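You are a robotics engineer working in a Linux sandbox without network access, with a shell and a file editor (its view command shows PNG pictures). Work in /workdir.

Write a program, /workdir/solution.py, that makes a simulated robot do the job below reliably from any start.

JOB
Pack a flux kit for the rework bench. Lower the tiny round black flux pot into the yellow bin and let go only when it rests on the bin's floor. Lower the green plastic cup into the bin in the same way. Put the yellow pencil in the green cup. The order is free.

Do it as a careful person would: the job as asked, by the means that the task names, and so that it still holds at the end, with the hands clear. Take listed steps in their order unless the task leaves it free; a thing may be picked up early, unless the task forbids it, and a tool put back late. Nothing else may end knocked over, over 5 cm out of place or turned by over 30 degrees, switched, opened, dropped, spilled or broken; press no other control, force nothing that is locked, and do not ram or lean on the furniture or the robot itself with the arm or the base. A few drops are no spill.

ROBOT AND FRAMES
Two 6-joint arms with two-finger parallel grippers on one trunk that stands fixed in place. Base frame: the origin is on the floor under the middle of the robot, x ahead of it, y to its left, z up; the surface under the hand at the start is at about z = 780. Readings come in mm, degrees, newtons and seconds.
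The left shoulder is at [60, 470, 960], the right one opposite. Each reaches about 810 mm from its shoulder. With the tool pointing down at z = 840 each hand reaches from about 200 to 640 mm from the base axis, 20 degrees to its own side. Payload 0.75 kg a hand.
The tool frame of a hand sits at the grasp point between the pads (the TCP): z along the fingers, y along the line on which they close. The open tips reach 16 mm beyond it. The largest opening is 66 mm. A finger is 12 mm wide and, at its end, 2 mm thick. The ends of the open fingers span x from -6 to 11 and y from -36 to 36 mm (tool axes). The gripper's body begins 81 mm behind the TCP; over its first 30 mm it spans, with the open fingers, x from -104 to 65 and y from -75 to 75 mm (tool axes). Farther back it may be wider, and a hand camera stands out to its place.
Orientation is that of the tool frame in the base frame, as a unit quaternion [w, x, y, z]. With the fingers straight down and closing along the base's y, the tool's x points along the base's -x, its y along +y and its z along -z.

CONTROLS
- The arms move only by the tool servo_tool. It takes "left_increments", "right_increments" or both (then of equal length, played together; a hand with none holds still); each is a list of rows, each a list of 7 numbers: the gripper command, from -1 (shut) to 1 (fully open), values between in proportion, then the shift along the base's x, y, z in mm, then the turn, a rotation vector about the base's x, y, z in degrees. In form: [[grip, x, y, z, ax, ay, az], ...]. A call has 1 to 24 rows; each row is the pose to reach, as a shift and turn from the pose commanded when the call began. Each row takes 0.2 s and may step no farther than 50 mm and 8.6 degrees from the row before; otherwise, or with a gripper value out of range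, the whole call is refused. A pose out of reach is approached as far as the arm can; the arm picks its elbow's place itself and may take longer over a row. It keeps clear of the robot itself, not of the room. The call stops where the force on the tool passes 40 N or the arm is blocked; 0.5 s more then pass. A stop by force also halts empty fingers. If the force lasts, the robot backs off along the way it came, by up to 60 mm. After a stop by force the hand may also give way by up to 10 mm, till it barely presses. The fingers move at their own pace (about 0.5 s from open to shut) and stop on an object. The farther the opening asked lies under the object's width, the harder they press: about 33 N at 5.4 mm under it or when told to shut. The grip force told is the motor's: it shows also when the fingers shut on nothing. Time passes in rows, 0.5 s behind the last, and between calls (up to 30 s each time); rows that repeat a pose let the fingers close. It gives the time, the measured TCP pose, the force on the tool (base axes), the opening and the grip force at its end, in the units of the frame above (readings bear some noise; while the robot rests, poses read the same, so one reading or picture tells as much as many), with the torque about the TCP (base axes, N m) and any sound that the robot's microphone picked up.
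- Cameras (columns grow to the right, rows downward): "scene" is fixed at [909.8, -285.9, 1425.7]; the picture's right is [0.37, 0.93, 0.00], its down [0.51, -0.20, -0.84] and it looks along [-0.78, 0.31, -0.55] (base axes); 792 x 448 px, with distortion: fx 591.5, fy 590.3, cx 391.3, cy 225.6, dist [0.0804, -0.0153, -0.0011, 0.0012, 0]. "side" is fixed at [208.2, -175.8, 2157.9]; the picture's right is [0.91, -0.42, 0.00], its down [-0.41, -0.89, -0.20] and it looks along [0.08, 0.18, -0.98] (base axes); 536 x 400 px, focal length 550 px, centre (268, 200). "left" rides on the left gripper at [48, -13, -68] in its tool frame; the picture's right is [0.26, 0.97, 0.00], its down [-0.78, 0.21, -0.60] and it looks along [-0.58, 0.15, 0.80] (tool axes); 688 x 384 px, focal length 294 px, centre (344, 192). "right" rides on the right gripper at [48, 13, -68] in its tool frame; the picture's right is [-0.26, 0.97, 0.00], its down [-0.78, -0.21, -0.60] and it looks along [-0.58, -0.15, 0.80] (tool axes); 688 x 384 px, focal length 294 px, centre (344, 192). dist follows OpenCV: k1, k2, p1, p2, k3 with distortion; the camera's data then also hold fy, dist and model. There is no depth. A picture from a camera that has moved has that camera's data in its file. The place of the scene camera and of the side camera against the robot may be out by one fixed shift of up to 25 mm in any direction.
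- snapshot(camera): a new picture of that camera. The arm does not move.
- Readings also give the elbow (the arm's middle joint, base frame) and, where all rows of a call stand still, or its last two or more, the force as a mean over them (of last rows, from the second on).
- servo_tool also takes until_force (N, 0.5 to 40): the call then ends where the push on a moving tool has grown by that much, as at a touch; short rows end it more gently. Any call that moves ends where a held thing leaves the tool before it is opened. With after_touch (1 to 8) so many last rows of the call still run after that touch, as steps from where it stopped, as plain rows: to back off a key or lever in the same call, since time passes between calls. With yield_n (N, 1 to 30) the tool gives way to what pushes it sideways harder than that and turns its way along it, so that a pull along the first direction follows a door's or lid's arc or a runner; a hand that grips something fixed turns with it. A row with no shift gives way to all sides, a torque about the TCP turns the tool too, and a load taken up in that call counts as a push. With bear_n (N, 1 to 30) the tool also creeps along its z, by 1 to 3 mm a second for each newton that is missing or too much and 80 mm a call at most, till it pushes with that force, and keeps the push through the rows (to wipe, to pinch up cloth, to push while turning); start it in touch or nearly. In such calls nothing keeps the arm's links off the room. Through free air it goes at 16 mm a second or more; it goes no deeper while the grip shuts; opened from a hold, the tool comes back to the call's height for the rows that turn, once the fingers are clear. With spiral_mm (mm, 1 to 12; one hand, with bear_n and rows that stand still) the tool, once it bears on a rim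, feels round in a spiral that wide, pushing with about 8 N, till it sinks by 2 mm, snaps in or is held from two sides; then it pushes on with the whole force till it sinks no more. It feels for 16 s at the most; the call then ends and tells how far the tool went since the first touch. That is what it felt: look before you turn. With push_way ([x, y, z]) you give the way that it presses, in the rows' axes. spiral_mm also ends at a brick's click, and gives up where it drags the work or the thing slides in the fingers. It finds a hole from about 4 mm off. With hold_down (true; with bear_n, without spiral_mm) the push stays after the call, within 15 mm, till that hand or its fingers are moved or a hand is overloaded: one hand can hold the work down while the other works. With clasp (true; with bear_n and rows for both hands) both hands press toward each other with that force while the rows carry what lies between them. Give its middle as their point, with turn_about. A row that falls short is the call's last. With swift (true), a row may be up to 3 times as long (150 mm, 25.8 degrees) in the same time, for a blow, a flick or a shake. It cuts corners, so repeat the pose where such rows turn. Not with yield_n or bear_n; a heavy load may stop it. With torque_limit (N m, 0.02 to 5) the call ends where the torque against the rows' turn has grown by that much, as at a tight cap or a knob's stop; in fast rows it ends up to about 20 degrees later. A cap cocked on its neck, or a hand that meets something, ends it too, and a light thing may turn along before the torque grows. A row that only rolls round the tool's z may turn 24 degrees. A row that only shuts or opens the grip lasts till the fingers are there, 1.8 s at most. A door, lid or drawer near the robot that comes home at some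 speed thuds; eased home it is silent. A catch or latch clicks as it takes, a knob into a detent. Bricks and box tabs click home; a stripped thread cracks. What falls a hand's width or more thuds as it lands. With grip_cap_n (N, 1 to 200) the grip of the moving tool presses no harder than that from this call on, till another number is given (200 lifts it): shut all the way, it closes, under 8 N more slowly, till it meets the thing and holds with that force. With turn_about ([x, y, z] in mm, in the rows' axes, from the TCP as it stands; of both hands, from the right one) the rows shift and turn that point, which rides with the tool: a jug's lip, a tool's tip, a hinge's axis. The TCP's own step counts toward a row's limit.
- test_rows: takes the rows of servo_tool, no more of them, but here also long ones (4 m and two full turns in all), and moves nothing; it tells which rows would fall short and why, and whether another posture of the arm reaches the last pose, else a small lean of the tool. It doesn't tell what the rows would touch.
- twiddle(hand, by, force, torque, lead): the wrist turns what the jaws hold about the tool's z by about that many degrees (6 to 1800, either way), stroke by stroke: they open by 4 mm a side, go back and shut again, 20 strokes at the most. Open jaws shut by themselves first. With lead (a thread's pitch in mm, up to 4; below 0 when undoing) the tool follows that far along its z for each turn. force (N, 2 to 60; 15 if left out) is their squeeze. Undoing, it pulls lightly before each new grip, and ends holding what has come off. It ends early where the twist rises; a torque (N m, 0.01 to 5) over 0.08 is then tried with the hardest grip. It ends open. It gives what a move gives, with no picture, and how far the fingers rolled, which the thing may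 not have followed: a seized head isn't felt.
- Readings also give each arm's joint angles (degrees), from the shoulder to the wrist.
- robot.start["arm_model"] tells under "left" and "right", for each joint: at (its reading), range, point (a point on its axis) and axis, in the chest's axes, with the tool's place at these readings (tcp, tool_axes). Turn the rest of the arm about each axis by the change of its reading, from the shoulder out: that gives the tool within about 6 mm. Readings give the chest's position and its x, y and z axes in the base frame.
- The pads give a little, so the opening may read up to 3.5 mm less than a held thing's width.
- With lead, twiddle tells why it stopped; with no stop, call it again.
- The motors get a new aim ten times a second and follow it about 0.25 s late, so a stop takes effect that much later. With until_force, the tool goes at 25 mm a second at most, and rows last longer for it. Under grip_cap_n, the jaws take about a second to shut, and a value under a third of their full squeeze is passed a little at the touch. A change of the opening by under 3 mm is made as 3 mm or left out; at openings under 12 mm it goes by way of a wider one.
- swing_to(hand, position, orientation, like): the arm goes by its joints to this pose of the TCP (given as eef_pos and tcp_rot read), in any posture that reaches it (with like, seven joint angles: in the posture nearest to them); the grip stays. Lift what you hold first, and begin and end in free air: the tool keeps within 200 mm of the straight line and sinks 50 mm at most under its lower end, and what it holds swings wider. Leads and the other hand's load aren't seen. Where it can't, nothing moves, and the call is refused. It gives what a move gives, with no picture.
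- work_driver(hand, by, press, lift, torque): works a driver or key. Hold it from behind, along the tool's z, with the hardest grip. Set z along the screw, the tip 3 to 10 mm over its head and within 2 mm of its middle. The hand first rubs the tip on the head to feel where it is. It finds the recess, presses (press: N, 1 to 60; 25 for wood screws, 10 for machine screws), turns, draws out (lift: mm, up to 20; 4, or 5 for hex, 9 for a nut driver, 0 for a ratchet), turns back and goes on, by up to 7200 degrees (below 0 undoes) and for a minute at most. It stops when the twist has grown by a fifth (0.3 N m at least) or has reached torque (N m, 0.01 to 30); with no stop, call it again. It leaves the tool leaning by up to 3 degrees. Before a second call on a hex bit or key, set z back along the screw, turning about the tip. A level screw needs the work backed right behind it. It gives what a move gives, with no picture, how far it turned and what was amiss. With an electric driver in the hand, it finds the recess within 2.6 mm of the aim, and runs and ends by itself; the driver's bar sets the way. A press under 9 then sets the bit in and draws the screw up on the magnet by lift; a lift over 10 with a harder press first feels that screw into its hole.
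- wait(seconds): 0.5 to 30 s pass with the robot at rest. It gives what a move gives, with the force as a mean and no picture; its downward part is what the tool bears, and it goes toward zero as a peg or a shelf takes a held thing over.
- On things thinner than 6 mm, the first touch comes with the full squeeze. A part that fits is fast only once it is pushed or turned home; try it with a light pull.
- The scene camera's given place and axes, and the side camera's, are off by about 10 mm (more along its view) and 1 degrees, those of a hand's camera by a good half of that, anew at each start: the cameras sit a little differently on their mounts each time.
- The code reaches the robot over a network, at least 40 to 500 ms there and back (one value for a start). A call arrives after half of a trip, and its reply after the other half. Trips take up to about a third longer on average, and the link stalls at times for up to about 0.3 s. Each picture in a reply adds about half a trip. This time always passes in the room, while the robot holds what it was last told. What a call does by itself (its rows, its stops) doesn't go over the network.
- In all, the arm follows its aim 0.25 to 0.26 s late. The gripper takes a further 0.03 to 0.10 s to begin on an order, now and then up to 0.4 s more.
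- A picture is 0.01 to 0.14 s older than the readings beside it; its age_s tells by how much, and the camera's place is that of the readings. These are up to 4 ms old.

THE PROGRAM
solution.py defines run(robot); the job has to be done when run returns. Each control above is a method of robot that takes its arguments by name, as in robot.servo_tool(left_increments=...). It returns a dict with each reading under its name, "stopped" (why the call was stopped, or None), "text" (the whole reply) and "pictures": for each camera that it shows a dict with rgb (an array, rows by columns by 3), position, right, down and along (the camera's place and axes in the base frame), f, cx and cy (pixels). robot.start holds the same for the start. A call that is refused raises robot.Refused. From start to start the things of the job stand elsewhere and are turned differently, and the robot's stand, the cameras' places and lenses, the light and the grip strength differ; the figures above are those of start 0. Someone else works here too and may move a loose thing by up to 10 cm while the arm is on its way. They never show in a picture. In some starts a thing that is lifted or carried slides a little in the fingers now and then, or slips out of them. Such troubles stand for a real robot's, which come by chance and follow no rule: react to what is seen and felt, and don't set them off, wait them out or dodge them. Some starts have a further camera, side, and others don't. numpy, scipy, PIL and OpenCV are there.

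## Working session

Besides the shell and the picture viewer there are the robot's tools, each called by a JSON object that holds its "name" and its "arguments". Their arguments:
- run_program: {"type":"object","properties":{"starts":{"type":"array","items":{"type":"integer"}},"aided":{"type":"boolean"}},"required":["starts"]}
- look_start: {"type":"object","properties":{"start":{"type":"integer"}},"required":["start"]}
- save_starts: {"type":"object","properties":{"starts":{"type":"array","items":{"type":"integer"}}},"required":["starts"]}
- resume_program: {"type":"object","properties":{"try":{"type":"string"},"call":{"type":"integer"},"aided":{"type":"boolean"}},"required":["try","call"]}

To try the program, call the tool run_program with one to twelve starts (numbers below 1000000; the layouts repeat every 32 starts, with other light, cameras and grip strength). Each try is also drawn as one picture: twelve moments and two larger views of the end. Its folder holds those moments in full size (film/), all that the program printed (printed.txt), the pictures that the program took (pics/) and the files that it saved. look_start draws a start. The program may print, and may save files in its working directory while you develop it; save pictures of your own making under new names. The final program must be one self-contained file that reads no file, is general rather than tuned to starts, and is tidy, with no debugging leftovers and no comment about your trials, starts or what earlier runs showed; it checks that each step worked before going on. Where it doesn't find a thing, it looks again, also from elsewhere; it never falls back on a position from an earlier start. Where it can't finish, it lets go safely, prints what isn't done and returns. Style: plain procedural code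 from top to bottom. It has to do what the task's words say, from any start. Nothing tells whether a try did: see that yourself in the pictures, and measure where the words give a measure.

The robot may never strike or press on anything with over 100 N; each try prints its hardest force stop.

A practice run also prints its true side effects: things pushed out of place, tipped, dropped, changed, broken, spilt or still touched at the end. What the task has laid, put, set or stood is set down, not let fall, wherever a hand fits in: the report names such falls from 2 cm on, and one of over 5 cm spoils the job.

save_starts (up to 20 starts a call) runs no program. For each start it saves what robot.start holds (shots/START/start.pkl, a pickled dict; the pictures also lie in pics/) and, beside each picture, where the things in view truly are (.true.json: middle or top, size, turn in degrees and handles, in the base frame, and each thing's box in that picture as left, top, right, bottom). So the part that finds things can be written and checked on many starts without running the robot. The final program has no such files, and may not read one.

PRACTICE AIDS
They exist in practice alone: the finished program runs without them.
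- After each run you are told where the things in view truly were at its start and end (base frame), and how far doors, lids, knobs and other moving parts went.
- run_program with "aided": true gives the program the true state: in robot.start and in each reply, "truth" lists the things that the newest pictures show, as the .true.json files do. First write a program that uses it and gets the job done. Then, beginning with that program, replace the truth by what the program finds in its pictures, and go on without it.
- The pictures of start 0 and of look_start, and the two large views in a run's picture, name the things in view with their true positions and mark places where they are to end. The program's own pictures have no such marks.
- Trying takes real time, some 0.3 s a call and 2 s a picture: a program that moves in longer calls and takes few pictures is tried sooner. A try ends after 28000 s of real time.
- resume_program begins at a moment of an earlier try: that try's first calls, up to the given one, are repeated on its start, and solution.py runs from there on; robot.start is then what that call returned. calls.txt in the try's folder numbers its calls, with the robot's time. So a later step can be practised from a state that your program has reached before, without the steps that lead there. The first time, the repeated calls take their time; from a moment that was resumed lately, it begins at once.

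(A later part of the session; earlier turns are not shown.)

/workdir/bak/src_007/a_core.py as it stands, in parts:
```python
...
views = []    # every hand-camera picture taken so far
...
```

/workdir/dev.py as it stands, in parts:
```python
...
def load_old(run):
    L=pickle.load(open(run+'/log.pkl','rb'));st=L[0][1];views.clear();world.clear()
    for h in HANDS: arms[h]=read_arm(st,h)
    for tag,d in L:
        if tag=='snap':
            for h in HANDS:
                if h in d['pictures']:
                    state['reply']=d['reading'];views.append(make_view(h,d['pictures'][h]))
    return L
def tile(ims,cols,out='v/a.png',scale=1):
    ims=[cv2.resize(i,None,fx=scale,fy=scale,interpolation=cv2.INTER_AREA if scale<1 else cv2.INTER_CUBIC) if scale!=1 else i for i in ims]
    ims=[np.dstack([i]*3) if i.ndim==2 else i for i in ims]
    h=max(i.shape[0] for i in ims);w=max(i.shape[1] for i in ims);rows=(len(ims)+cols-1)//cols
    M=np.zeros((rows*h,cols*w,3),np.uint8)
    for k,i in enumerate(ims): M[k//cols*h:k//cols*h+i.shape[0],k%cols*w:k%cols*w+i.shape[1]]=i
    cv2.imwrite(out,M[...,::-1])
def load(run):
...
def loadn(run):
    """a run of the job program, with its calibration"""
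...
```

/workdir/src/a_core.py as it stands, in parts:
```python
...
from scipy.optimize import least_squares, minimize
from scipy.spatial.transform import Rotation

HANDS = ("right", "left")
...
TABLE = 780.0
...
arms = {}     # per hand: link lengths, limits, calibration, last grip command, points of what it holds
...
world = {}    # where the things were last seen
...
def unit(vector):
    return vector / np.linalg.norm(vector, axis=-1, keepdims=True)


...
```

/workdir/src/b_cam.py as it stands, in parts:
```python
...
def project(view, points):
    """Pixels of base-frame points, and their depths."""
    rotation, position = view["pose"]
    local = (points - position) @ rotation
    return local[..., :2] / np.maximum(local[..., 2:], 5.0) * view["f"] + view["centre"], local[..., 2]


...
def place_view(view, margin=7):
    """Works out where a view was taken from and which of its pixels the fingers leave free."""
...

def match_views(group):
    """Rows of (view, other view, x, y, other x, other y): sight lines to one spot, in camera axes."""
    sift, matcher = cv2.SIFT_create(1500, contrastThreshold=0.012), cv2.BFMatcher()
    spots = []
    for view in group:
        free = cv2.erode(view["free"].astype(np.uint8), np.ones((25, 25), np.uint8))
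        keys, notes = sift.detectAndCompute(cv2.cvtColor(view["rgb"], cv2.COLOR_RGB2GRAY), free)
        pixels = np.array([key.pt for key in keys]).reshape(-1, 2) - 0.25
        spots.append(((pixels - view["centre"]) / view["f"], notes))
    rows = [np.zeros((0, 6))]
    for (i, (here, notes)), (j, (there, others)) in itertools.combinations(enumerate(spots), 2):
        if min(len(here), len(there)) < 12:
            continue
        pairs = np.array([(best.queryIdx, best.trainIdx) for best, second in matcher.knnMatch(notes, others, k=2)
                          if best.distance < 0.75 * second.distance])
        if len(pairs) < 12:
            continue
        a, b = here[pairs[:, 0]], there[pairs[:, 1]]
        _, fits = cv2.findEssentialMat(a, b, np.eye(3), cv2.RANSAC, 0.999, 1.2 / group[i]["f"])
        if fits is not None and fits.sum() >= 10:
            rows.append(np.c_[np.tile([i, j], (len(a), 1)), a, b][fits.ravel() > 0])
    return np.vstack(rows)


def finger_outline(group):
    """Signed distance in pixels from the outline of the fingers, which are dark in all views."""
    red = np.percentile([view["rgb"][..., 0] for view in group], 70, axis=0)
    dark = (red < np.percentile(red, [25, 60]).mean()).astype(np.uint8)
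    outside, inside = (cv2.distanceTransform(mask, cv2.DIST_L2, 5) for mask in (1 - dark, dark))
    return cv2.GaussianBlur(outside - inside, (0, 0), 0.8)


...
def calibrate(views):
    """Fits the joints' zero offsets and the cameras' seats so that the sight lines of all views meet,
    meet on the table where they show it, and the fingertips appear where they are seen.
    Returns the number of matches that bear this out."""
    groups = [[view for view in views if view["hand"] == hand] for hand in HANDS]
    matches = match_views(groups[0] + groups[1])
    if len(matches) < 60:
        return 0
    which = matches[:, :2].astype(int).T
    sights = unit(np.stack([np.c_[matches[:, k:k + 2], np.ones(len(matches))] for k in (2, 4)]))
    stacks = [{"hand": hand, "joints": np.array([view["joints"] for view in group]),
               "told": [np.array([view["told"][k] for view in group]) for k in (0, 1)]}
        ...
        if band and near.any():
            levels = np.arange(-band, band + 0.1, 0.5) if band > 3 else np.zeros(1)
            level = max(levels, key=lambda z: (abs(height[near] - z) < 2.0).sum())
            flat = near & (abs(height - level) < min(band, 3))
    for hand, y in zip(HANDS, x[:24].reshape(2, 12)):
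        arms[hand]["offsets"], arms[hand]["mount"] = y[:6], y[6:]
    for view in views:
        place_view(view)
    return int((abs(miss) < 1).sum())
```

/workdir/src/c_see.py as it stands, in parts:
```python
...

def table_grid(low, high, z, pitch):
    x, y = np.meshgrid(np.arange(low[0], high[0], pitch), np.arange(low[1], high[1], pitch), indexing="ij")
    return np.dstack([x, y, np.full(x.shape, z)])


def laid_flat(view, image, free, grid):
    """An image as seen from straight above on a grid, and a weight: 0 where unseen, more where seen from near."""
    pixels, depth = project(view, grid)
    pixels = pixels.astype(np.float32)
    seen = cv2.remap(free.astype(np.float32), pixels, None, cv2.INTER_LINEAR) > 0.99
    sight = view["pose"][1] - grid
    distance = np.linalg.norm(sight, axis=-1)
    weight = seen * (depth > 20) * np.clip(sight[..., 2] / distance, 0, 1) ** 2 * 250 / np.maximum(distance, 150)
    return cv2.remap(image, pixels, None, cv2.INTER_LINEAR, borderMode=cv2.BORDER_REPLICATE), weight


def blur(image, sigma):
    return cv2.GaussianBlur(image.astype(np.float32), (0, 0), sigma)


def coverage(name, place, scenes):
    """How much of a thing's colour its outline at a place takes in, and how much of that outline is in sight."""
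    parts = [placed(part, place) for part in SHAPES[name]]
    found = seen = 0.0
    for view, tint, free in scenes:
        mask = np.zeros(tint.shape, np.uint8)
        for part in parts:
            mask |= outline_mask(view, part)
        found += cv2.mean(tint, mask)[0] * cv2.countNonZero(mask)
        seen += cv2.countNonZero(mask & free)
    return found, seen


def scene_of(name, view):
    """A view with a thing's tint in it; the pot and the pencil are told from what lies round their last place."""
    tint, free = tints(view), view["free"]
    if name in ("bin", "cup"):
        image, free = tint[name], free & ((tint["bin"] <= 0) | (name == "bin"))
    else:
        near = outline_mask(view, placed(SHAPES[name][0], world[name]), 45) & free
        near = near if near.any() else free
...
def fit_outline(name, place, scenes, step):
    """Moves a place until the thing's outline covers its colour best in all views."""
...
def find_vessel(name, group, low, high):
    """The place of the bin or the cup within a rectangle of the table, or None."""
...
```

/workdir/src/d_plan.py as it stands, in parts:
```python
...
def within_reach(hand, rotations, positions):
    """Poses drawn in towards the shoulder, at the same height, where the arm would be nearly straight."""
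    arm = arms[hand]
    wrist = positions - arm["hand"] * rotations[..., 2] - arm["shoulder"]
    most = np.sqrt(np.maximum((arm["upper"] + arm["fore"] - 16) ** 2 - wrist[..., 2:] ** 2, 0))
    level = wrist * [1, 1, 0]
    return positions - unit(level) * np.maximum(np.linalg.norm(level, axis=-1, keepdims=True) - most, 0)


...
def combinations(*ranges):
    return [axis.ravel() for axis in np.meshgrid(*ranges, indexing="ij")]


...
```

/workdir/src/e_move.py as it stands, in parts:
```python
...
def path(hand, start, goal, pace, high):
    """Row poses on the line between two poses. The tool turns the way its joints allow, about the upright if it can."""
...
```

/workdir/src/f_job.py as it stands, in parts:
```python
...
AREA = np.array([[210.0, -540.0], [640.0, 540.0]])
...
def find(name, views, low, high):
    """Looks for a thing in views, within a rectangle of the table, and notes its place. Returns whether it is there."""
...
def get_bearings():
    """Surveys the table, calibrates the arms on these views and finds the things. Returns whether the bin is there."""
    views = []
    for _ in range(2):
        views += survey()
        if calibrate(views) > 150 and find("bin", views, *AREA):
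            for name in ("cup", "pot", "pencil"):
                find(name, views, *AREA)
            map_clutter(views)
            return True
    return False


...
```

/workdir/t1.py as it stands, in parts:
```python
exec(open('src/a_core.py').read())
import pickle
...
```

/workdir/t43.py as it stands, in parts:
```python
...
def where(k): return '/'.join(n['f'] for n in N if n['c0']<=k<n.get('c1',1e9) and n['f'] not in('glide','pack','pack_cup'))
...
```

View /workdir/runs/021_start64/film.png

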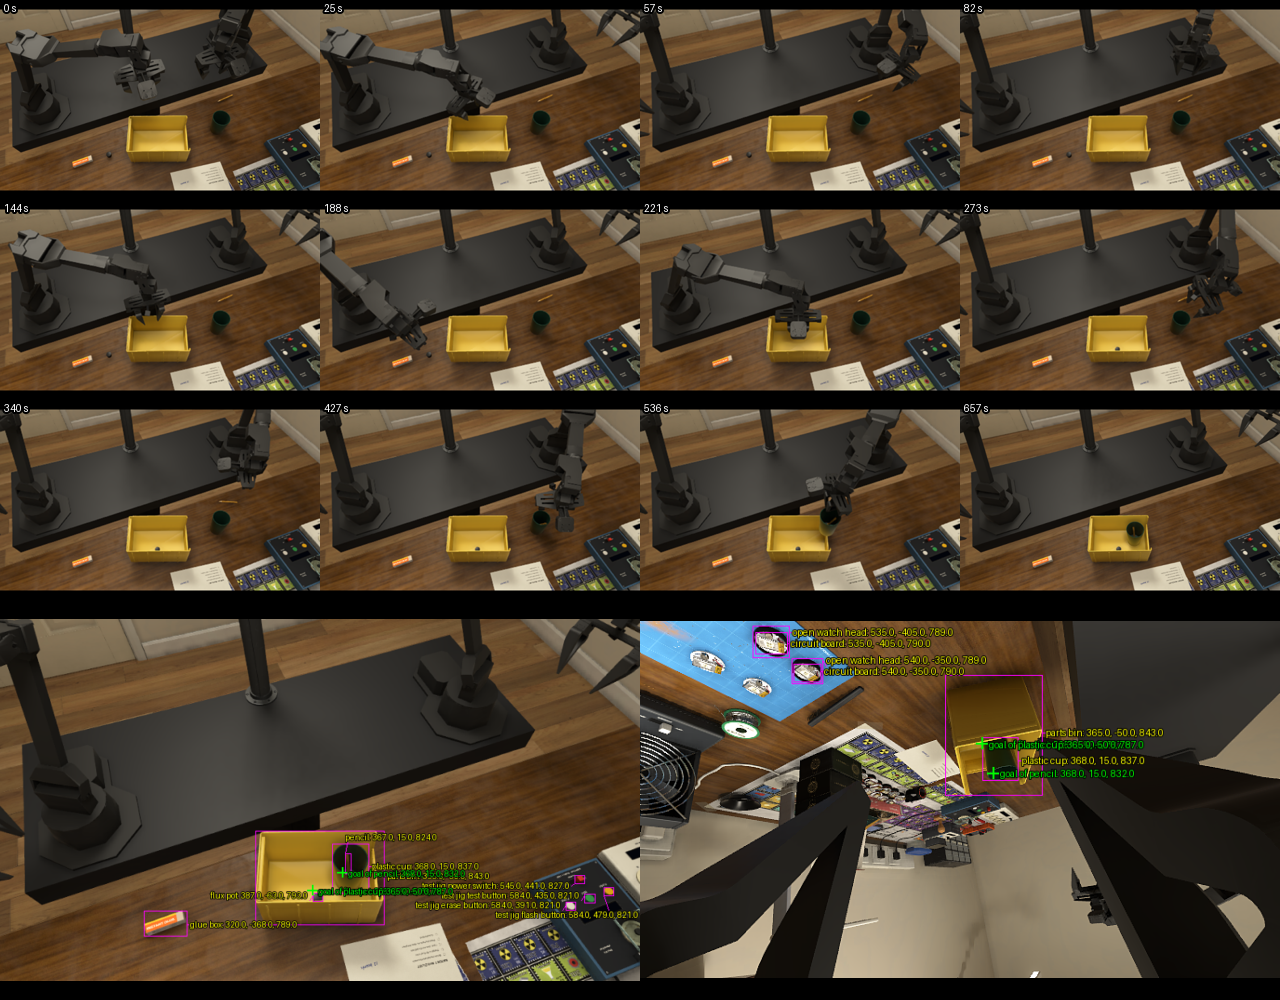

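```bash
cd /workdir && cat > t49.py <<'EOF'
# calibration replay: cross-hand matches
from dev import *
import glob,os
for run in sorted(glob.glob('/workdir/runs/'+sys.argv[1])):
    if not os.path.exists(run+'/end.pkl'): continue
    L,E=loadn(run);N=E['notes']
    cal=[n for n in N if n['f']=='calibrate'][0]
    vs=[v for v in views if v['call']<cal['c1']]
    vs=[v for v in vs if v['hand']=='right']+[v for v in vs if v['hand']=='left']
    m=match_views(vs)
    i,j=m[:,:2].astype(int).T
    sights = unit(np.stack([np.c_[m[:, k:k + 2], np.ones(len(m))] for k in (2, 4)]))
    R=np.array([v['pose'][0] for v in vs]);P=np.array([v['pose'][1] for v in vs])
    a=np.einsum('nij,nj->ni',R[i],sights[0]);b=np.einsum('nij,nj->ni',R[j],sights[1]);p=P[i];q=P[j]
    normal=np.cross(a,b);sq=(normal**2).sum(1)
    s,t=((np.cross(q-p,d)*normal).sum(1)/sq for d in (b,a))
    miss=((q-p)*normal).sum(1)/np.sqrt(sq)/(np.maximum(np.hypot(s,t),150)/vs[0]['f'])
    cross=(i<9)!=(j<9)
    ok=abs(miss)<1
    print(os.path.basename(run),len(m),'RR',((i<9)&(j<9)).sum(),(ok&(i<9)&(j<9)).sum(),'LL',((i>=9)&(j>=9)).sum(),(ok&(i>=9)&(j>=9)).sum(),'cross',cross.sum(),(ok&cross).sum(),'pairs',len({(x,y) for x,y in zip(i[cross],j[cross])}),E['arms']['right']['offsets'].round(1),E['arms']['left']['offsets'].round(1))
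    if len(sys.argv)>2:
        for x,y in sorted({(x,y) for x,y in zip(i,j)}):
            k=(i==x)&(j==y)
            print('  ',x,y,k.sum(),(ok&k).sum(),np.median(miss[k]).round(1),np.median((p+s[:,None]*a)[k],0).round())
EOF
python t49.py '021_start64' v; python t49.py '02[01]_*'
```

```text
< truncated: earlier output is in /tmp/bash_jobs.1000/3331b0af7948/stdout >
  1.6 -1.   1.4]
   0 1 16 12 0.2 [ 487. -357.  783.]
   0 2 17 11 0.8 [ 467. -324.  803.]
   0 7 11 9 0.2 [ 307. -354.  799.]
   0 8 13 8 -0.7 [ 384. -300.  785.]
   0 9 11 0 -32.5 [256.  21. 748.]
   0 10 60 0 -277.6 [ 240. -163. 1357.]
   0 11 24 1 24.5 [188.  26. 442.]
   0 12 54 1 -134.4 [ 225. -127.  610.]
   0 16 46 0 -406.1 [ 210. -274. 1040.]
   1 2 15 13 -0.6 [ 361. -267.  783.]
   1 5 18 18 0.1 [ 686. -289.  783.]
   1 6 19 17 -0.1 [ 668. -265.  783.]
   1 7 21 19 0.2 [ 376. -513.  783.]
   1 8 11 7 -0.2 [ 661. -317.  800.]
   1 10 14 1 4.2 [ 412.  -55. 1397.]
   1 11 13 0 16.8 [ 319. -344.  864.]
   1 12 20 0 111.5 [ 267. -135.  750.]
   1 13 11 0 -119.0 [ 340. -348.  934.]
   2 3 11 3 1.8 [ 434. -222.  782.]
   2 4 11 2 -16.7 [ 303. -209.  851.]
   2 6 13 2 2.1 [ 472. -329.  809.]
   2 7 11 7 0.5 [ 347. -278.  783.]
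   2 8 18 12 -0.2 [ 409. -214.  784.]
   2 10 29 1 -70.5 [438. 347. 709.]
   2 11 25 0 4.9 [421.  31. 707.]
   2 12 29 0 -50.8 [416. 106. 753.]
   2 15 11 0 -66.6 [425.  66. 698.]
   2 16 23 0 -36.8 [333. 152. 812.]
   3 5 10 2 15.5 [ 557. -158.  916.]
   3 6 15 0 -118.4 [ 364. -330. 1328.]
   3 8 19 8 0.2 [ 584. -145.  788.]
   3 9 10 0 7.0 [247. 258. 768.]
   3 10 49 0 -137.0 [428. 141. 831.]
   3 11 17 0 24.5 [330.  86. 696.]
   3 12 39 0 -66.9 [406.  -8. 773.]
   3 16 41 1 -57.1 [389.  88. 771.]
   4 5 10 4 -1.3 [ 395. -136.  787.]
   4 6 12 7 -0.6 [525. 141. 783.]
   4 7 12 9 0.2 [ 512. -220.  778.]
   4 9 17 0 216.9 [ 301.   -6. 1005.]
   4 10 15 0 54.9 [ 111.   99. 1216.]
   4 11 11 0 -8.7 [330. 137. 801.]
   4 12 23 1 118.5 [364.  60. 947.]
   4 13 13 2 -0.2 [ 323.   11. 1003.]
   4 14 18 0 -8.2 [503.  74. 878.]
   4 16 10 0 3.9 [249. 107. 972.]
   4 17 16 1 3.1 [772. 283. 949.]
   5 6 27 21 -0.2 [ 611. -244.  787.]
   5 7 27 25 -0.2 [ 288. -278.  783.]
   5 8 12 7 0.2 [ 619. -129.  784.]
   5 9 12 0 -179.1 [ 277.  -43. 1368.]
   5 10 47 0 -109.1 [ 240.   22. 1521.]
   5 11 21 0 24.2 [181.  42. 547.]
   5 12 44 0 -31.6 [ 280.   -2. 1426.]
   5 13 16 0 -149.0 [ 272. -105.  965.]
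   5 14 11 1 -6.4 [ 247.  -19. 1348.]
   5 16 32 0 -305.3 [ 226.  -66. 1235.]
   6 7 11 1 221.4 [ 363.  -96. 1077.]
   6 8 14 2 -42.0 [ 374. -114.  920.]
   6 9 38 1 -20.8 [350. -96. 798.]
   6 10 44 0 -173.7 [ 429.  -19. 1305.]
   6 11 17 0 -8.1 [517.  65. 963.]
   6 12 46 0 -11.7 [ 527.   -9. 1308.]
   6 13 13 1 0.4 [598.  67. 714.]
   6 14 13 0 -14.3 [ 304. -100. 1413.]
   6 15 14 6 -1.0 [480.  77. 878.]
   6 16 41 0 -399.1 [ 357.  -90. 1092.]
   7 8 12 4 20.1 [ 294. -250.  980.]
   7 10 24 1 -125.9 [ 402.  115. 1371.]
   7 11 20 0 -42.6 [ 459.  403. 1446.]
   7 12 31 0 -37.6 [ 472.  201. 1343.]
   7 16 31 0 -291.2 [ 329.  -40. 1183.]
   8 9 11 0 60.4 [307.  79. 867.]
   8 10 23 0 7.0 [428. 103. 718.]
   8 12 28 0 40.3 [ 562. -110.  781.]
   8 13 10 0 4.0 [566.  38. 833.]
   8 16 19 0 47.9 [346.   8. 837.]
   9 10 31 3 145.9 [ 240.  319. 1233.]
   9 11 24 16 0.1 [454. 312. 781.]
   9 12 23 0 -55.7 [ 243.  347. 1350.]
   9 13 12 1 3.7 [821. 238. 571.]
   9 14 20 0 413.1 [ 239.  315. 1088.]
   9 15 12 11 0.1 [518. 293. 779.]
   9 16 23 15 -0.1 [336. 381. 781.]
   9 17 23 20 -0.1 [369. 352. 779.]
   10 11 23 19 0.2 [476. 306. 781.]
   10 12 10 2 -59.5 [538. 281. 954.]
   10 13 10 0 -7.0 [609. 189. 879.]
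   10 14 20 18 0.2 [669. 274. 777.]
   10 15 44 31 0.4 [659. 273. 778.]
   10 16 18 17 0.0 [411. 495. 780.]
   10 17 15 15 0.1 [371. 287. 779.]
   11 12 13 1 0.1 [388. 334. 964.]
   11 13 14 5 0.3 [753. 253. 711.]
   11 14 13 10 -0.2 [300. 198. 780.]
   11 15 12 3 -60.7 [ 135.  321. 1116.]
   11 16 12 0 -44.2 [ 351.  302. 1003.]
   12 13 11 2 0.7 [603. 144. 768.]
   12 14 10 2 -30.6 [460.  87. 813.]
   12 15 11 6 0.6 [430. 158. 779.]
   13 14 37 33 -0.0 [466. 129. 780.]
   13 15 15 11 -0.1 [482. 117. 778.]
   13 16 10 6 -0.1 [522. 172. 790.]
   13 17 11 6 -0.1 [594. 204. 777.]
   14 15 79 78 -0.0 [612. 240. 777.]
   14 16 17 14 -0.1 [278. 308. 787.]
   14 17 18 16 -0.1 [533. 218. 778.]
   16 17 31 27 0.0 [364. 330. 780.]
Still running in the background as job /tmp/bash_jobs.1000/3331b0af7948 (pid 7634).
```

```bash
grep '^02' /tmp/bash_jobs.1000/3331b0af7948/stdout | cut -c1-170; nproc; free -g | head -2
```

```text
021_start64 2263 RR 386 230 LL 622 388 cross 1255 19 pairs 51 [ 1.7 -0.2 -0.3  4.4  0.7  2.2] [ 3.9 -0.   0.1  1.6 -1.   1.4]
020_start40 1052 RR 393 297 LL 443 259 cross 216 74 pairs 18 [-0.6  0.  -0.   1.   1.6  0.5] [-0.6 -0.  -0.   2.   0.9 -3.5]
020_start41 1682 RR 394 251 LL 516 338 cross 772 112 pairs 54 [-1.2  0.  -0.2  2.5  2.6  5.3] [-0.4  0.   0.1  2.2  0.4 -3.6]
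020_start42 1851 RR 398 180 LL 705 473 cross 748 155 pairs 53 [ 0.   0.2  0.1 -1.5 -1.1  2.2] [-0.6 -0.1 -0.1  2.3 -2.5 -0. ]
020_start43 1662 RR 537 344 LL 557 315 cross 568 135 pairs 40 [-0.5 -0.1 -0.1  1.3  2.  -1.2] [ 1.   0.1 -0.1 -2.9  0.6  3.3]
020_start44 1570 RR 400 223 LL 497 261 cross 673 156 pairs 47 [-0.3  0.1 -0.2  0.9 -3.1 -1.3] [ 0.4  0.2  0.2 -0.9 -3.9 -1.4]
020_start45 2317 RR 485 299 LL 603 451 cross 1229 123 pairs 66 [-0.1 -0.2 -0.1  2.1 -2.2  4.1] [-0.4 -0.1 -0.  -0.5  0.5 -1.1]
020_start46 1174 RR 431 319 LL 460 344 cross 283 90 pairs 21 [-1.2 -0.3 -0.3  4.8 -0.9 -2.8] [-0.9  0.  -0.1  1.3  0.9  1.1]
020_start47 1330 RR 474 399 LL 442 312 cross 414 98 pairs 33 [-0.3 -0.1  0.2 -1.2  0.4  1.1] [ 1.4  0.2 -0.4 -1.4 -2.3  0.5]
020_start48 1260 RR 452 370 LL 732 489 cross 76 39 pairs 6 [-0.1  0.1 -0.4  1.2 -1.3  1.2] [ 0.4  0.1 -0.2 -2.4 -0.5  0.6]
020_start49 1323 RR 557 369 LL 513 309 cross 253 97 pairs 17 [-1.4 -0.2  0.1  2.8  1.9  2. ] [-0.7 -0.  -0.2  2.8 -0.2 -2.6]
020_start50 2148 RR 449 325 LL 574 389 cross 1125 127 pairs 65 [-1.3 -0.1 -0.1  3.   1.3  3.3] [ 0.  -0.1 -0.1  0.7 -0.1 -0.4]
020_start51 1917 RR 647 490 LL 594 438 cross 676 222 pairs 46 [ 0.3 -0.  -0.2 -1.7  1.1  1.4] [-0.5 -0.2  0.   2.2 -0.4 -3.7]
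021_start64 2263 RR 386 230 LL 622 388 cross 1255 19 pairs 51 [ 1.7 -0.2 -0.3  4.4  0.7  2.2] [ 3.9 -0.   0.1  1.6 -1.   1.4]
021_start65 1307 RR 340 242 LL 689 539 cross 278 140 pairs 20 [-0.2 -0.  -0.1 -0.7  0.5  2. ] [ 0.1 -0.2 -0.1  1.4 -0.9 -5.6]
021_start66 1572 RR 433 203 LL 579 438 cross 560 76 pairs 36 [-0.4  0.2 -0.2  1.8 -1.1  2.6] [-0.8  0.  -0.   1.1 -0.8  0.3]
021_start67 1662 RR 528 327 LL 597 429 cross 537 104 pairs 38 [ 0.8  0.1 -0.2 -0.  -2.5  1.3] [-1.9 -0.2  0.2  3.2  1.3  0.2]
021_start68 953 RR 405 285 LL 419 279 cross 129 46 pairs 11 [ 0.6  0.2  0.1 -3.6  1.1 -1.1] [ 1.8  0.2 -0.2 -3.4 -1.4 -1.5]
021_start69 1814 RR 382 219 LL 701 514 cross 731 181 pairs 48 [-0.1 -0.2  0.3 -2.6  3.5  2.7] [ 0.8 -0.1 -0.1  0.8 -0.7  1.3]
021_start70 2191 RR 737 447 LL 611 385 cross 843 237 pairs 48 [ 0.7 -0.3  0.6 -0.7 -2.5  2.1] [ 0.4  0.2 -0.4 -2.3  1.6 -2.6]
021_start71 1610 RR 653 526 LL 624 304 cross 333 103 pairs 24 [-0.2  0.1 -0.6  1.9 -0.7 -0.5] [-1.3 -0.4  0.4  2.2  0.4 -0.6]
021_start72 1521 RR 464 325 LL 609 494 cross 448 153 pairs 31 [-0.5  0.1 -0.1  1.   1.7  0.1] [-0.7 -0.2 -0.   2.   0.9 -3.6]
021_start73 1688 RR 438 159 LL 661 259 cross 589 109 pairs 44 [-1.3  0.  -0.1  2.4  2.4  5.6] [-0.6 -0.5  0.2  2.3  0.4 -4. ]
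021_start74 2003 RR 577 360 LL 712 509 cross 714 173 pairs 48 [ 0.2  0.   0.1 -1.4 -1.   1.8] [-0.5 -0.1 -0.   2.3 -2.4  0.1]
021_start82 1501 RR 559 444 LL 454 304 cross 488 157 pairs 35 [-1.3 -0.1 -0.3  3.1  1.5  3. ] [-0.2 -0.1 -0.2  0.6 -0.  -0.3]
2
               total        used        free      shared  buff/cache   available
Mem:               3           0           3           0           0           3
```

```bash
cd /workdir && mkdir -p cache && cat > t50.py <<'EOF'
# cache survey views of all job runs
from dev import *
import glob,os
for run in sorted(glob.glob('/workdir/runs/0[12]*_*')):
    out='cache/'+os.path.basename(run)+'.pkl'
    if os.path.exists(out) or not os.path.exists(run+'/end.pkl') or not os.path.exists(run+'/log.pkl'): continue
    try:
        L,E=loadn(run);N=E['notes']
        cal=[n for n in N if n['f']=='calibrate'][0]
    except Exception as e:
        print(run,'skip',repr(e)[:60]);continue
    vs=[v for v in views if v['call']<cal['c1']]
    if len(vs)!=18 or not any(v['truth'] for v in vs): print(run,'skip',len(vs));continue
    T={}
    for v in vs: T.update(v['truth'])
    pickle.dump({'views':[{k:v[k] for k in ('hand','rgb','f','centre','told','joints','read','gap','truth')} for v in vs],'arms':{h:{k:E['arms'][h][k] for k in ('sign','shoulder','upper','bend','fore','hand','limits','offsets','mount')} for h in HANDS},'T':T},open(out,'wb'))
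EOF
python t50.py | tail -30; ls cache | wc -l; df -h /workdir | tail -1
```

```text
57
/dev/vda        252G  8.3G   73G  11% /
```

```bash
cd /workdir && cat > t51.py <<'EOF'
from dev import *
def loadcache(name,cal=False):
    D=pickle.load(open('/workdir/cache/'+name+'.pkl','rb'));world.clear()
    for h in HANDS:
        arms[h]=dict(D['arms'][h])
        if not cal: arms[h].update(offsets=np.zeros(6),mount=np.zeros(6))
    for v in D['views']: place_view(v)
    return D['views'],D['T']
if __name__=='__main__':
    vs,T=loadcache(sys.argv[1])
    tile([v['rgb'] for v in vs],3,scale=0.6)
EOF
python t51.py 021_start64
```

```text
(no output)
```

View /workdir/v/a.png

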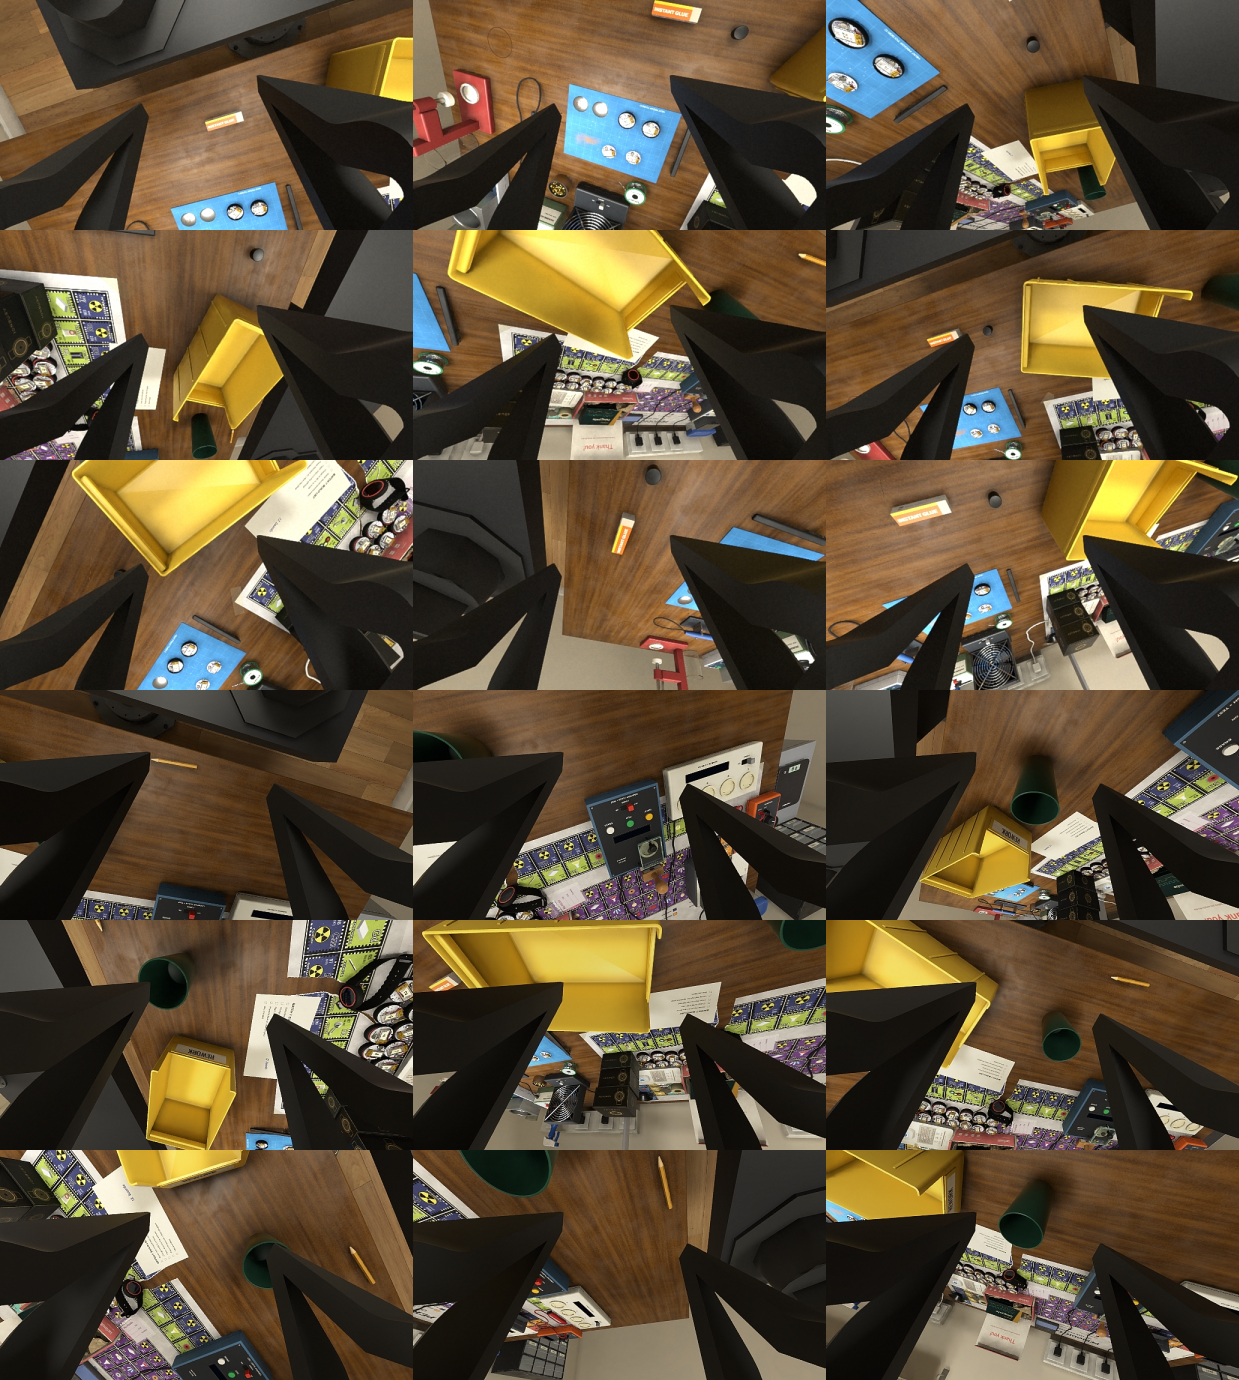

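```bash
cd /workdir && cat > t52.py <<'EOF'
from t51 import *
import os
old_match=match_views
def spots_of(view,sift):
    """Distinct spots in a view laid flat on the table: where they lie there, their sight lines, their looks."""
    grid=table_grid((100,-700),(900,700),TABLE,PITCH)
    free = cv2.erode(view["free"].astype(np.uint8), np.ones((ER, ER), np.uint8))
    flat,weight=laid_flat(view,cv2.cvtColor(view['rgb'],cv2.COLOR_RGB2GRAY),free,grid)
    keys=sift.detect(flat,(weight>WMIN).astype(np.uint8))
    if UPRIGHT:
        seen=set();ks=[]
        for k in keys:
            if k.pt not in seen: seen.add(k.pt);k.angle=0;ks.append(k)
        keys=ks
    keys,notes=sift.compute(flat,keys)
    points=grid[0,0]+np.array([(*key.pt[::-1],0.25) for key in keys]).reshape(-1,3)*PITCH-0.25*PITCH
    return points,(project(view,points)[0]-view['centre'])/view['f'],notes
PITCH,ER,WMIN,UPRIGHT,GATE,RATIO,CT=1.5,15,0.05,True,110,0.8,0.008
def match_flat(group):
    sift,matcher=cv2.SIFT_create(2500,contrastThreshold=CT),cv2.BFMatcher()
    spots=[spots_of(v,sift) for v in group]
    rows=[np.zeros((0,6))]
    for (i,(pa,here,notes)),(j,(pb,there,others)) in itertools.combinations(enumerate(spots),2):
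        if min(len(here),len(there))<12: continue
        near=(np.linalg.norm(pa[:,None]-pb,axis=-1)<GATE)
        d=np.sqrt(np.maximum((notes**2).sum(1)[:,None]+(others**2).sum(1)-2*notes@others.T,0))
        d=np.where(near,d,600)
        best=d.argmin(1);two=np.partition(d,1,axis=1)
        keep=(two[:,0]<RATIO*two[:,1])&(d.argmin(0)[best]==np.arange(len(d)))&(two[:,0]<300)
        if keep.sum()<10: continue
        a,b=here[keep],there[best[keep]]
        _,fits=cv2.findEssentialMat(a,b,np.eye(3),cv2.RANSAC,0.999,1.2/group[i]['f'])
        if fits is not None and fits.sum()>=10:
            rows.append(np.c_[np.tile([i,j],(len(a),1)),a,b][fits.ravel()>0])
    return np.vstack(rows)
def stats(vs,m):
    i,j=m[:,:2].astype(int).T
    sights = unit(np.stack([np.c_[m[:, k:k + 2], np.ones(len(m))] for k in (2, 4)]))
    R=np.array([v['pose'][0] for v in vs]);P=np.array([v['pose'][1] for v in vs])
    a=np.einsum('nij,nj->ni',R[i],sights[0]);b=np.einsum('nij,nj->ni',R[j],sights[1]);p=P[i];q=P[j]
    normal=np.cross(a,b);sq=(normal**2).sum(1)
    s,t=((np.cross(q-p,d)*normal).sum(1)/sq for d in (b,a))
    miss=((q-p)*normal).sum(1)/np.sqrt(sq)/(np.maximum(np.hypot(s,t),150)/vs[0]['f'])
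    cross=(i<9)!=(j<9);ok=abs(miss)<1
    return f"RR {(ok&(j<9)).sum()}/{(j<9).sum()} LL {(ok&(i>=9)).sum()}/{(i>=9).sum()} X {(ok&cross).sum()}/{cross.sum()}"
def bins(vs,T):
    t=T['parts bin'];out=[]
    for h in HANDS:
        sc=[scene_of('bin',v) for v in vs if v['hand']==h]
        fits=[fit_outline('bin',np.array([*t['centre'][:2],TABLE,t['yaw']+y]),sc,12) for y in (0,180)] if 0 else None
        out.append(find_vessel('bin',[v for v in vs if v['hand']==h],*AREA)[:2]-t['centre'][:2])
    return out
if __name__=='__main__':
    for name in sys.argv[1:]:
        vs,T=loadcache(name);t=time.time();m=match_flat(vs);t1=time.time()-t
        globals()['match_views']=lambda g:m
        calibrate.__globals__['match_views']=lambda g:m
        n=calibrate(vs)
        print(name,n,stats(vs,m),f'{t1:.0f}s {time.time()-t:.0f}s',arms['right']['offsets'].round(1),arms['left']['offsets'].round(1),[b.round(1) for b in bins(vs,T)],flush=True)
EOF
python t52.py 021_start64 020_start48 021_start68 020_start44
```

```text
021_start64 4324 RR 1423/1563 LL 2046/2118 X 855/946 31s 40s [-1.8 -0.1 -0.2  4.5  0.7  2.1] [-0.4 -0.1  0.2  1.5 -1.1  1.4] [array([1.5, 1.2]), array([ 2. , -3.7])]
020_start48 5644 RR 1879/1939 LL 2917/2977 X 848/917 39s 46s [-0.1 -0.  -0.3  1.2 -1.3  1.3] [ 0.5  0.2 -0.3 -2.4 -0.5  0.6] [array([4.8, 3. ]), array([5.5, 5.2])]
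021_start68 4013 RR 1804/1906 LL 1821/1943 X 388/445 38s 44s [ 0.6  0.2 -0.1 -3.6  1.2 -0.7] [ 1.7  0.3 -0.5 -3.4 -1.1 -1.2] [array([ 2. , -2.8]), array([-0.3, -6.5])]
020_start44 4738 RR 1305/1459 LL 1748/1854 X 1685/1786 37s 46s [-0.5  0.2 -0.3  0.9 -3.1 -1.5] [ 0.4  0.2 -0.2 -0.7 -3.4 -1.6] [array([11.9,  1.1]), array([10.3, -5.3])]
```

```bash
cd /workdir && cat > t53.py <<'EOF'
from t52 import *
from scipy.spatial.distance import cdist
def table_spots(view):
    grid = table_grid((100, -700), (900, 700), TABLE, 1.5)
    free = cv2.erode(view["free"].astype(np.uint8), np.ones((15, 15), np.uint8))
    flat, weight = laid_flat(view, cv2.cvtColor(view["rgb"], cv2.COLOR_RGB2GRAY), free, grid)
    sift = cv2.SIFT_create(contrastThreshold=0.008)
    found = {key.pt: key for key in sift.detect(flat, (weight > 0.05).astype(np.uint8))}.values()
    keys, looks = sift.compute(flat, [cv2.KeyPoint(*key.pt, key.size, 0, key.response, key.octave) for key in found])
    spots = grid[0, 0] + 1.5 * np.array([(key.pt[1] - 0.25, key.pt[0] - 0.25, 0) for key in keys]).reshape(-1, 3)
    return spots, (project(view, spots)[0] - view["centre"]) / view["f"], looks
def match_new(group,cap=20,verbose=False):
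    t=time.time()
    rows, seen = [np.zeros((0, 6))], [table_spots(view) for view in group]
    if verbose: print([len(s[0]) for s in seen],time.time()-t)
    for (i, (spots, here, looks)), (j, (others, there, other_looks)) in itertools.combinations(enumerate(seen), 2):
        if min(len(spots), len(others)) < 10:
            continue
        alike = looks @ other_looks.T / 512 ** 2 * (cdist(spots, others) < 110)
        mate, best = alike.argmax(1), alike.max(1)
        pairs = np.flatnonzero((alike.argmax(0)[mate] == np.arange(len(mate))) & (best > 0.85)
                               & ((alike > 1 - 1.5 * (1 - best[:, None])).sum(1) == 1))
        if len(pairs) < 10:
            continue
        a, b = here[pairs], there[mate[pairs]]
        _, fits = cv2.findEssentialMat(a, b, np.eye(3), cv2.RANSAC, 0.999, 1.2 / group[i]["f"])
        if fits is not None and fits.sum() >= 10:
            kept=np.c_[np.tile([i, j], (len(a), 1)), a, b][fits.ravel() > 0]
            rows.append(kept[::len(kept)//cap+1])
    return np.vstack(rows)
if __name__=='__main__':
    for name in sys.argv[1:]:
        vs,T=loadcache(name,True);old={h:np.r_[arms[h]['offsets'],arms[h]['mount']] for h in HANDS}
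        for cap in (20,10000):
            vs,T=loadcache(name);t=time.time();m=match_new(vs,cap,cap==20);t1=time.time()-t
            calibrate.__globals__['match_views']=lambda g:m
            n=calibrate(vs)
            print(name,n,stats(vs,m),f'{t1:.0f}s {time.time()-t:.0f}s',*[(np.r_[arms[h]['offsets'],arms[h]['mount']]-old[h]).round(1) for h in HANDS],flush=True)
EOF
python t53.py 021_start64 020_start48 021_start68 020_start44
```

```text
[932, 1267, 1075, 1081, 1363, 1912, 1217, 1060, 1286, 519, 864, 846, 1022, 1161, 1851, 997, 706, 1248] 10.914071559906006
021_start64 1449 RR 460/516 LL 524/544 X 465/532 20s 24s [-3.5  0.2  0.1  0.1 -0.1 -0.1 -0.  -0.   0.   0.  -0.  -0. ] [-4.3 -0.   0.  -0.1 -0.   0.  -0.   0.   0.  -0.1 -0.  -0.1]
021_start64 4785 RR 1653/1785 LL 2253/2316 X 879/974 17s 25s [-3.5  0.2 -0.   0.1 -0.   0.   0.  -0.  -0.   0.   0.2 -0.5] [-4.3 -0.1  0.1 -0.1 -0.1  0.1 -0.   0.   0.  -0.1  0.1 -0.2]
[683, 1037, 906, 951, 1307, 1897, 1056, 1062, 1336, 669, 1147, 671, 723, 875, 1637, 1128, 635, 1012] 8.79062008857727
020_start48 1505 RR 528/553 LL 558/583 X 419/488 15s 20s [ 0.1 -0.1  0.1 -0.  -0.1  0.  -0.   0.   0.  -0.1 -0.   0.1] [ 0.1  0.  -0.   0.   0.  -0.   0.  -0.  -0.   0.   0.  -0. ]
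020_start48 6030 RR 2274/2344 LL 2930/2989 X 826/907 13s 23s [ 0.  -0.1  0.1 -0.  -0.   0.1  0.   0.1  0.  -0.1 -0.1  0.2] [ 0.2  0.  -0.1  0.   0.1 -0.   0.  -0.   0.   0.   0.   0.1]
[862, 1193, 861, 1148, 1489, 2076, 1214, 1228, 1562, 885, 1317, 1034, 1180, 1219, 2352, 1368, 933, 1514] 9.102169036865234
021_start68 1132 RR 487/551 LL 459/513 X 186/223 19s 24s [-0.  -0.  -0.1  0.1  0.1 -0.1  0.1 -0.1  0.1  0.2  0.4 -0.4] [-0.1  0.1 -0.3  0.1  0.3  0.  -0.  -0.1  0.   0.2 -0.  -0. ]
021_start68 4315 RR 1948/2076 LL 2012/2140 X 355/399 19s 28s [ 0.  -0.  -0.2  0.   0.1  0.2  0.2  0.1 -0.2 -0.1  0.2 -0.6] [-0.1  0.1 -0.3  0.   0.3  0.1 -0.  -0.1  0.1  0.2 -0.  -0. ]
[1087, 1426, 957, 1154, 1354, 1796, 1253, 888, 1133, 821, 1225, 1183, 1297, 1491, 2416, 1360, 911, 1542] 8.480534315109253
020_start44 1502 RR 425/487 LL 477/527 X 600/661 19s 24s [-0.2 -0.1 -0.   0.1 -0.   0.1 -0.   0.1 -0.1 -0.2 -0.2  0.5] [-0.  -0.  -0.5  0.2  0.5 -0.1 -0.2 -0.1 -0.   0.1 -0.4  0. ]
020_start44 4763 RR 1318/1479 LL 1831/1973 X 1614/1725 19s 28s [-0.2 -0.1 -0.   0.  -0.   0.  -0.   0.  -0.1 -0.1 -0.1  0.2] [ 0.  -0.  -0.5  0.2  0.5 -0.1 -0.2 -0.  -0.1  0.  -0.4  0. ]
```

```bash
cd /workdir && cp -r src bak/src_021b && python - <<'EOF'
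import re
p='src/b_cam.py';s=open(p).read()
a=s.index('def match_views(group):');b=s.index('def finger_outline(group):')
new='''def table_grid(low, high, z, pitch):
    x, y = np.meshgrid(np.arange(low[0], high[0], pitch), np.arange(low[1], high[1], pitch), indexing="ij")
    return np.dstack([x, y, np.full(x.shape, z)])


def laid_flat(view, image, free, grid):
    """An image as seen from straight above on a grid, and a weight: 0 where unseen, more where seen from near."""
    pixels, depth = project(view, grid)
    pixels = pixels.astype(np.float32)
    seen = cv2.remap(free.astype(np.float32), pixels, None, cv2.INTER_LINEAR) > 0.99
    sight = view["pose"][1] - grid
    distance = np.linalg.norm(sight, axis=-1)
    weight = seen * (depth > 20) * np.clip(sight[..., 2] / distance, 0, 1) ** 2 * 250 / np.maximum(distance, 150)
    return cv2.remap(image, pixels, None, cv2.INTER_LINEAR, borderMode=cv2.BORDER_REPLICATE), weight


def table_spots(view):
    """Distinct spots of a view laid flat on the table: their places, their sight lines in camera axes, their looks."""
    grid = table_grid((100, -700), (900, 700), TABLE, 1.5)
    free = cv2.erode(view["free"].astype(np.uint8), np.ones((15, 15), np.uint8))
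    flat, weight = laid_flat(view, cv2.cvtColor(view["rgb"], cv2.COLOR_RGB2GRAY), free, grid)
    sift = cv2.SIFT_create(contrastThreshold=0.008)
    found = {key.pt: key for key in sift.detect(flat, (weight > 0.05).astype(np.uint8))}.values()
    keys, looks = sift.compute(flat, [cv2.KeyPoint(*key.pt, key.size, 0, key.response, key.octave) for key in found])
    spots = grid[0, 0] + 1.5 * np.array([(key.pt[1] - 0.25, key.pt[0] - 0.25, 0) for key in keys]).reshape(-1, 3)
    return spots, (project(view, spots)[0] - view["centre"]) / view["f"], looks


def match_views(group):
    """Rows of (view, other view, x, y, other x, other y): sight lines to one spot, up to 20 for each pair of views."""
    rows, seen = [np.zeros((0, 6))], [table_spots(view) for view in group]
    for (i, (spots, here, looks)), (j, (others, there, other_looks)) in itertools.combinations(enumerate(seen), 2):
        if min(len(spots), len(others)) < 10:
            continue
        alike = unit(looks) @ unit(other_looks).T * (cdist(spots, others) < 110)
        mate, best = alike.argmax(1), alike.max(1)
        rivals = (1 - alike < 1.5 * (1 - best[:, None])).sum(1) - 1
        sure = (best > 0.85) & (rivals == 0) & (alike.argmax(0)[mate] == np.arange(len(mate)))
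        if sure.sum() < 10:
            continue
        a, b = here[sure], there[mate[sure]]
        _, fits = cv2.findEssentialMat(a, b, np.eye(3), cv2.RANSAC, 0.999, 1.2 / group[i]["f"])
        if fits is not None and fits.sum() >= 10:
            kept = np.c_[np.tile([i, j], (len(a), 1)), a, b][fits.ravel() > 0]
            rows.append(kept[::len(kept) // 20 + 1])
    return np.vstack(rows)


'''
s=s[:a]+new+s[b:]
s=s.replace('''    Returns the number of matches that bear this out."""''','''    Returns how many matches bear this out: within the views of either hand or between the two, whichever is least."""''')
s=s.replace('''    return int((abs(miss) < 1).sum())''','''    return np.bincount((which >= len(groups[0])).sum(0)[abs(miss) < 1], minlength=3).min()''')
open(p,'w').write(s)
p='src/c_see.py';s=open(p).read()
a=s.index('def table_grid(');b=s.index('def blur(')
s=s[:a]+s[b:];open(p,'w').write(s)
p='src/a_core.py';s=open(p).read()
s=s.replace('from scipy.spatial.transform','from scipy.spatial.distance import cdist\nfrom scipy.spatial.transform');open(p,'w').write(s)
p='src/f_job.py';s=open(p).read()
s=s.replace('calibrate(views) > 150','calibrate(views) > 40');open(p,'w').write(s)
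EOF
awk 'length>120{print FILENAME": "FNR}' src/*.py
cat > t54.py <<'EOF'
from t51 import *
import os
for f in sorted(glob.glob('cache/'+sys.argv[1]+'.pkl'))[int(sys.argv[2])::int(sys.argv[3])]:
    name=os.path.basename(f)[:-4]
    vs,T=loadcache(name,True);old={h:np.r_[arms[h]['offsets'],arms[h]['mount']] for h in HANDS}
    vs,T=loadcache(name);t=time.time();n=calibrate(vs);t=time.time()-t
    d=np.array([np.r_[arms[h]['offsets'],arms[h]['mount']]-old[h] for h in HANDS])
    s=''
    for k,key in (('bin','parts bin'),('cup','plastic cup'),('pot','flux pot'),('pencil','pencil')):
        s+=f" {k} "+(str((world[k][:2]-T[key]['centre'][:2]).round().astype(int)) if find(k,vs,*AREA) and key in T else 'NONE')
    print(name,n,f'{t:.0f}s','dj1',d[:,0].round(1),'dj',abs(d[:,1:6]).max().round(1),'dm',abs(d[:,9:]).max().round(1),s,flush=True)
EOF
export OMP_NUM_THREADS=1 OPENBLAS_NUM_THREADS=1; (python t54.py '*' 0 2 > a.txt 2>&1 &  python t54.py '*' 1 2 > b.txt 2>&1; wait); sort a.txt b.txt
```

```text
Still running in the background as job /tmp/bash_jobs.1000/d55dd3fc8fc2 (pid 7814).
```

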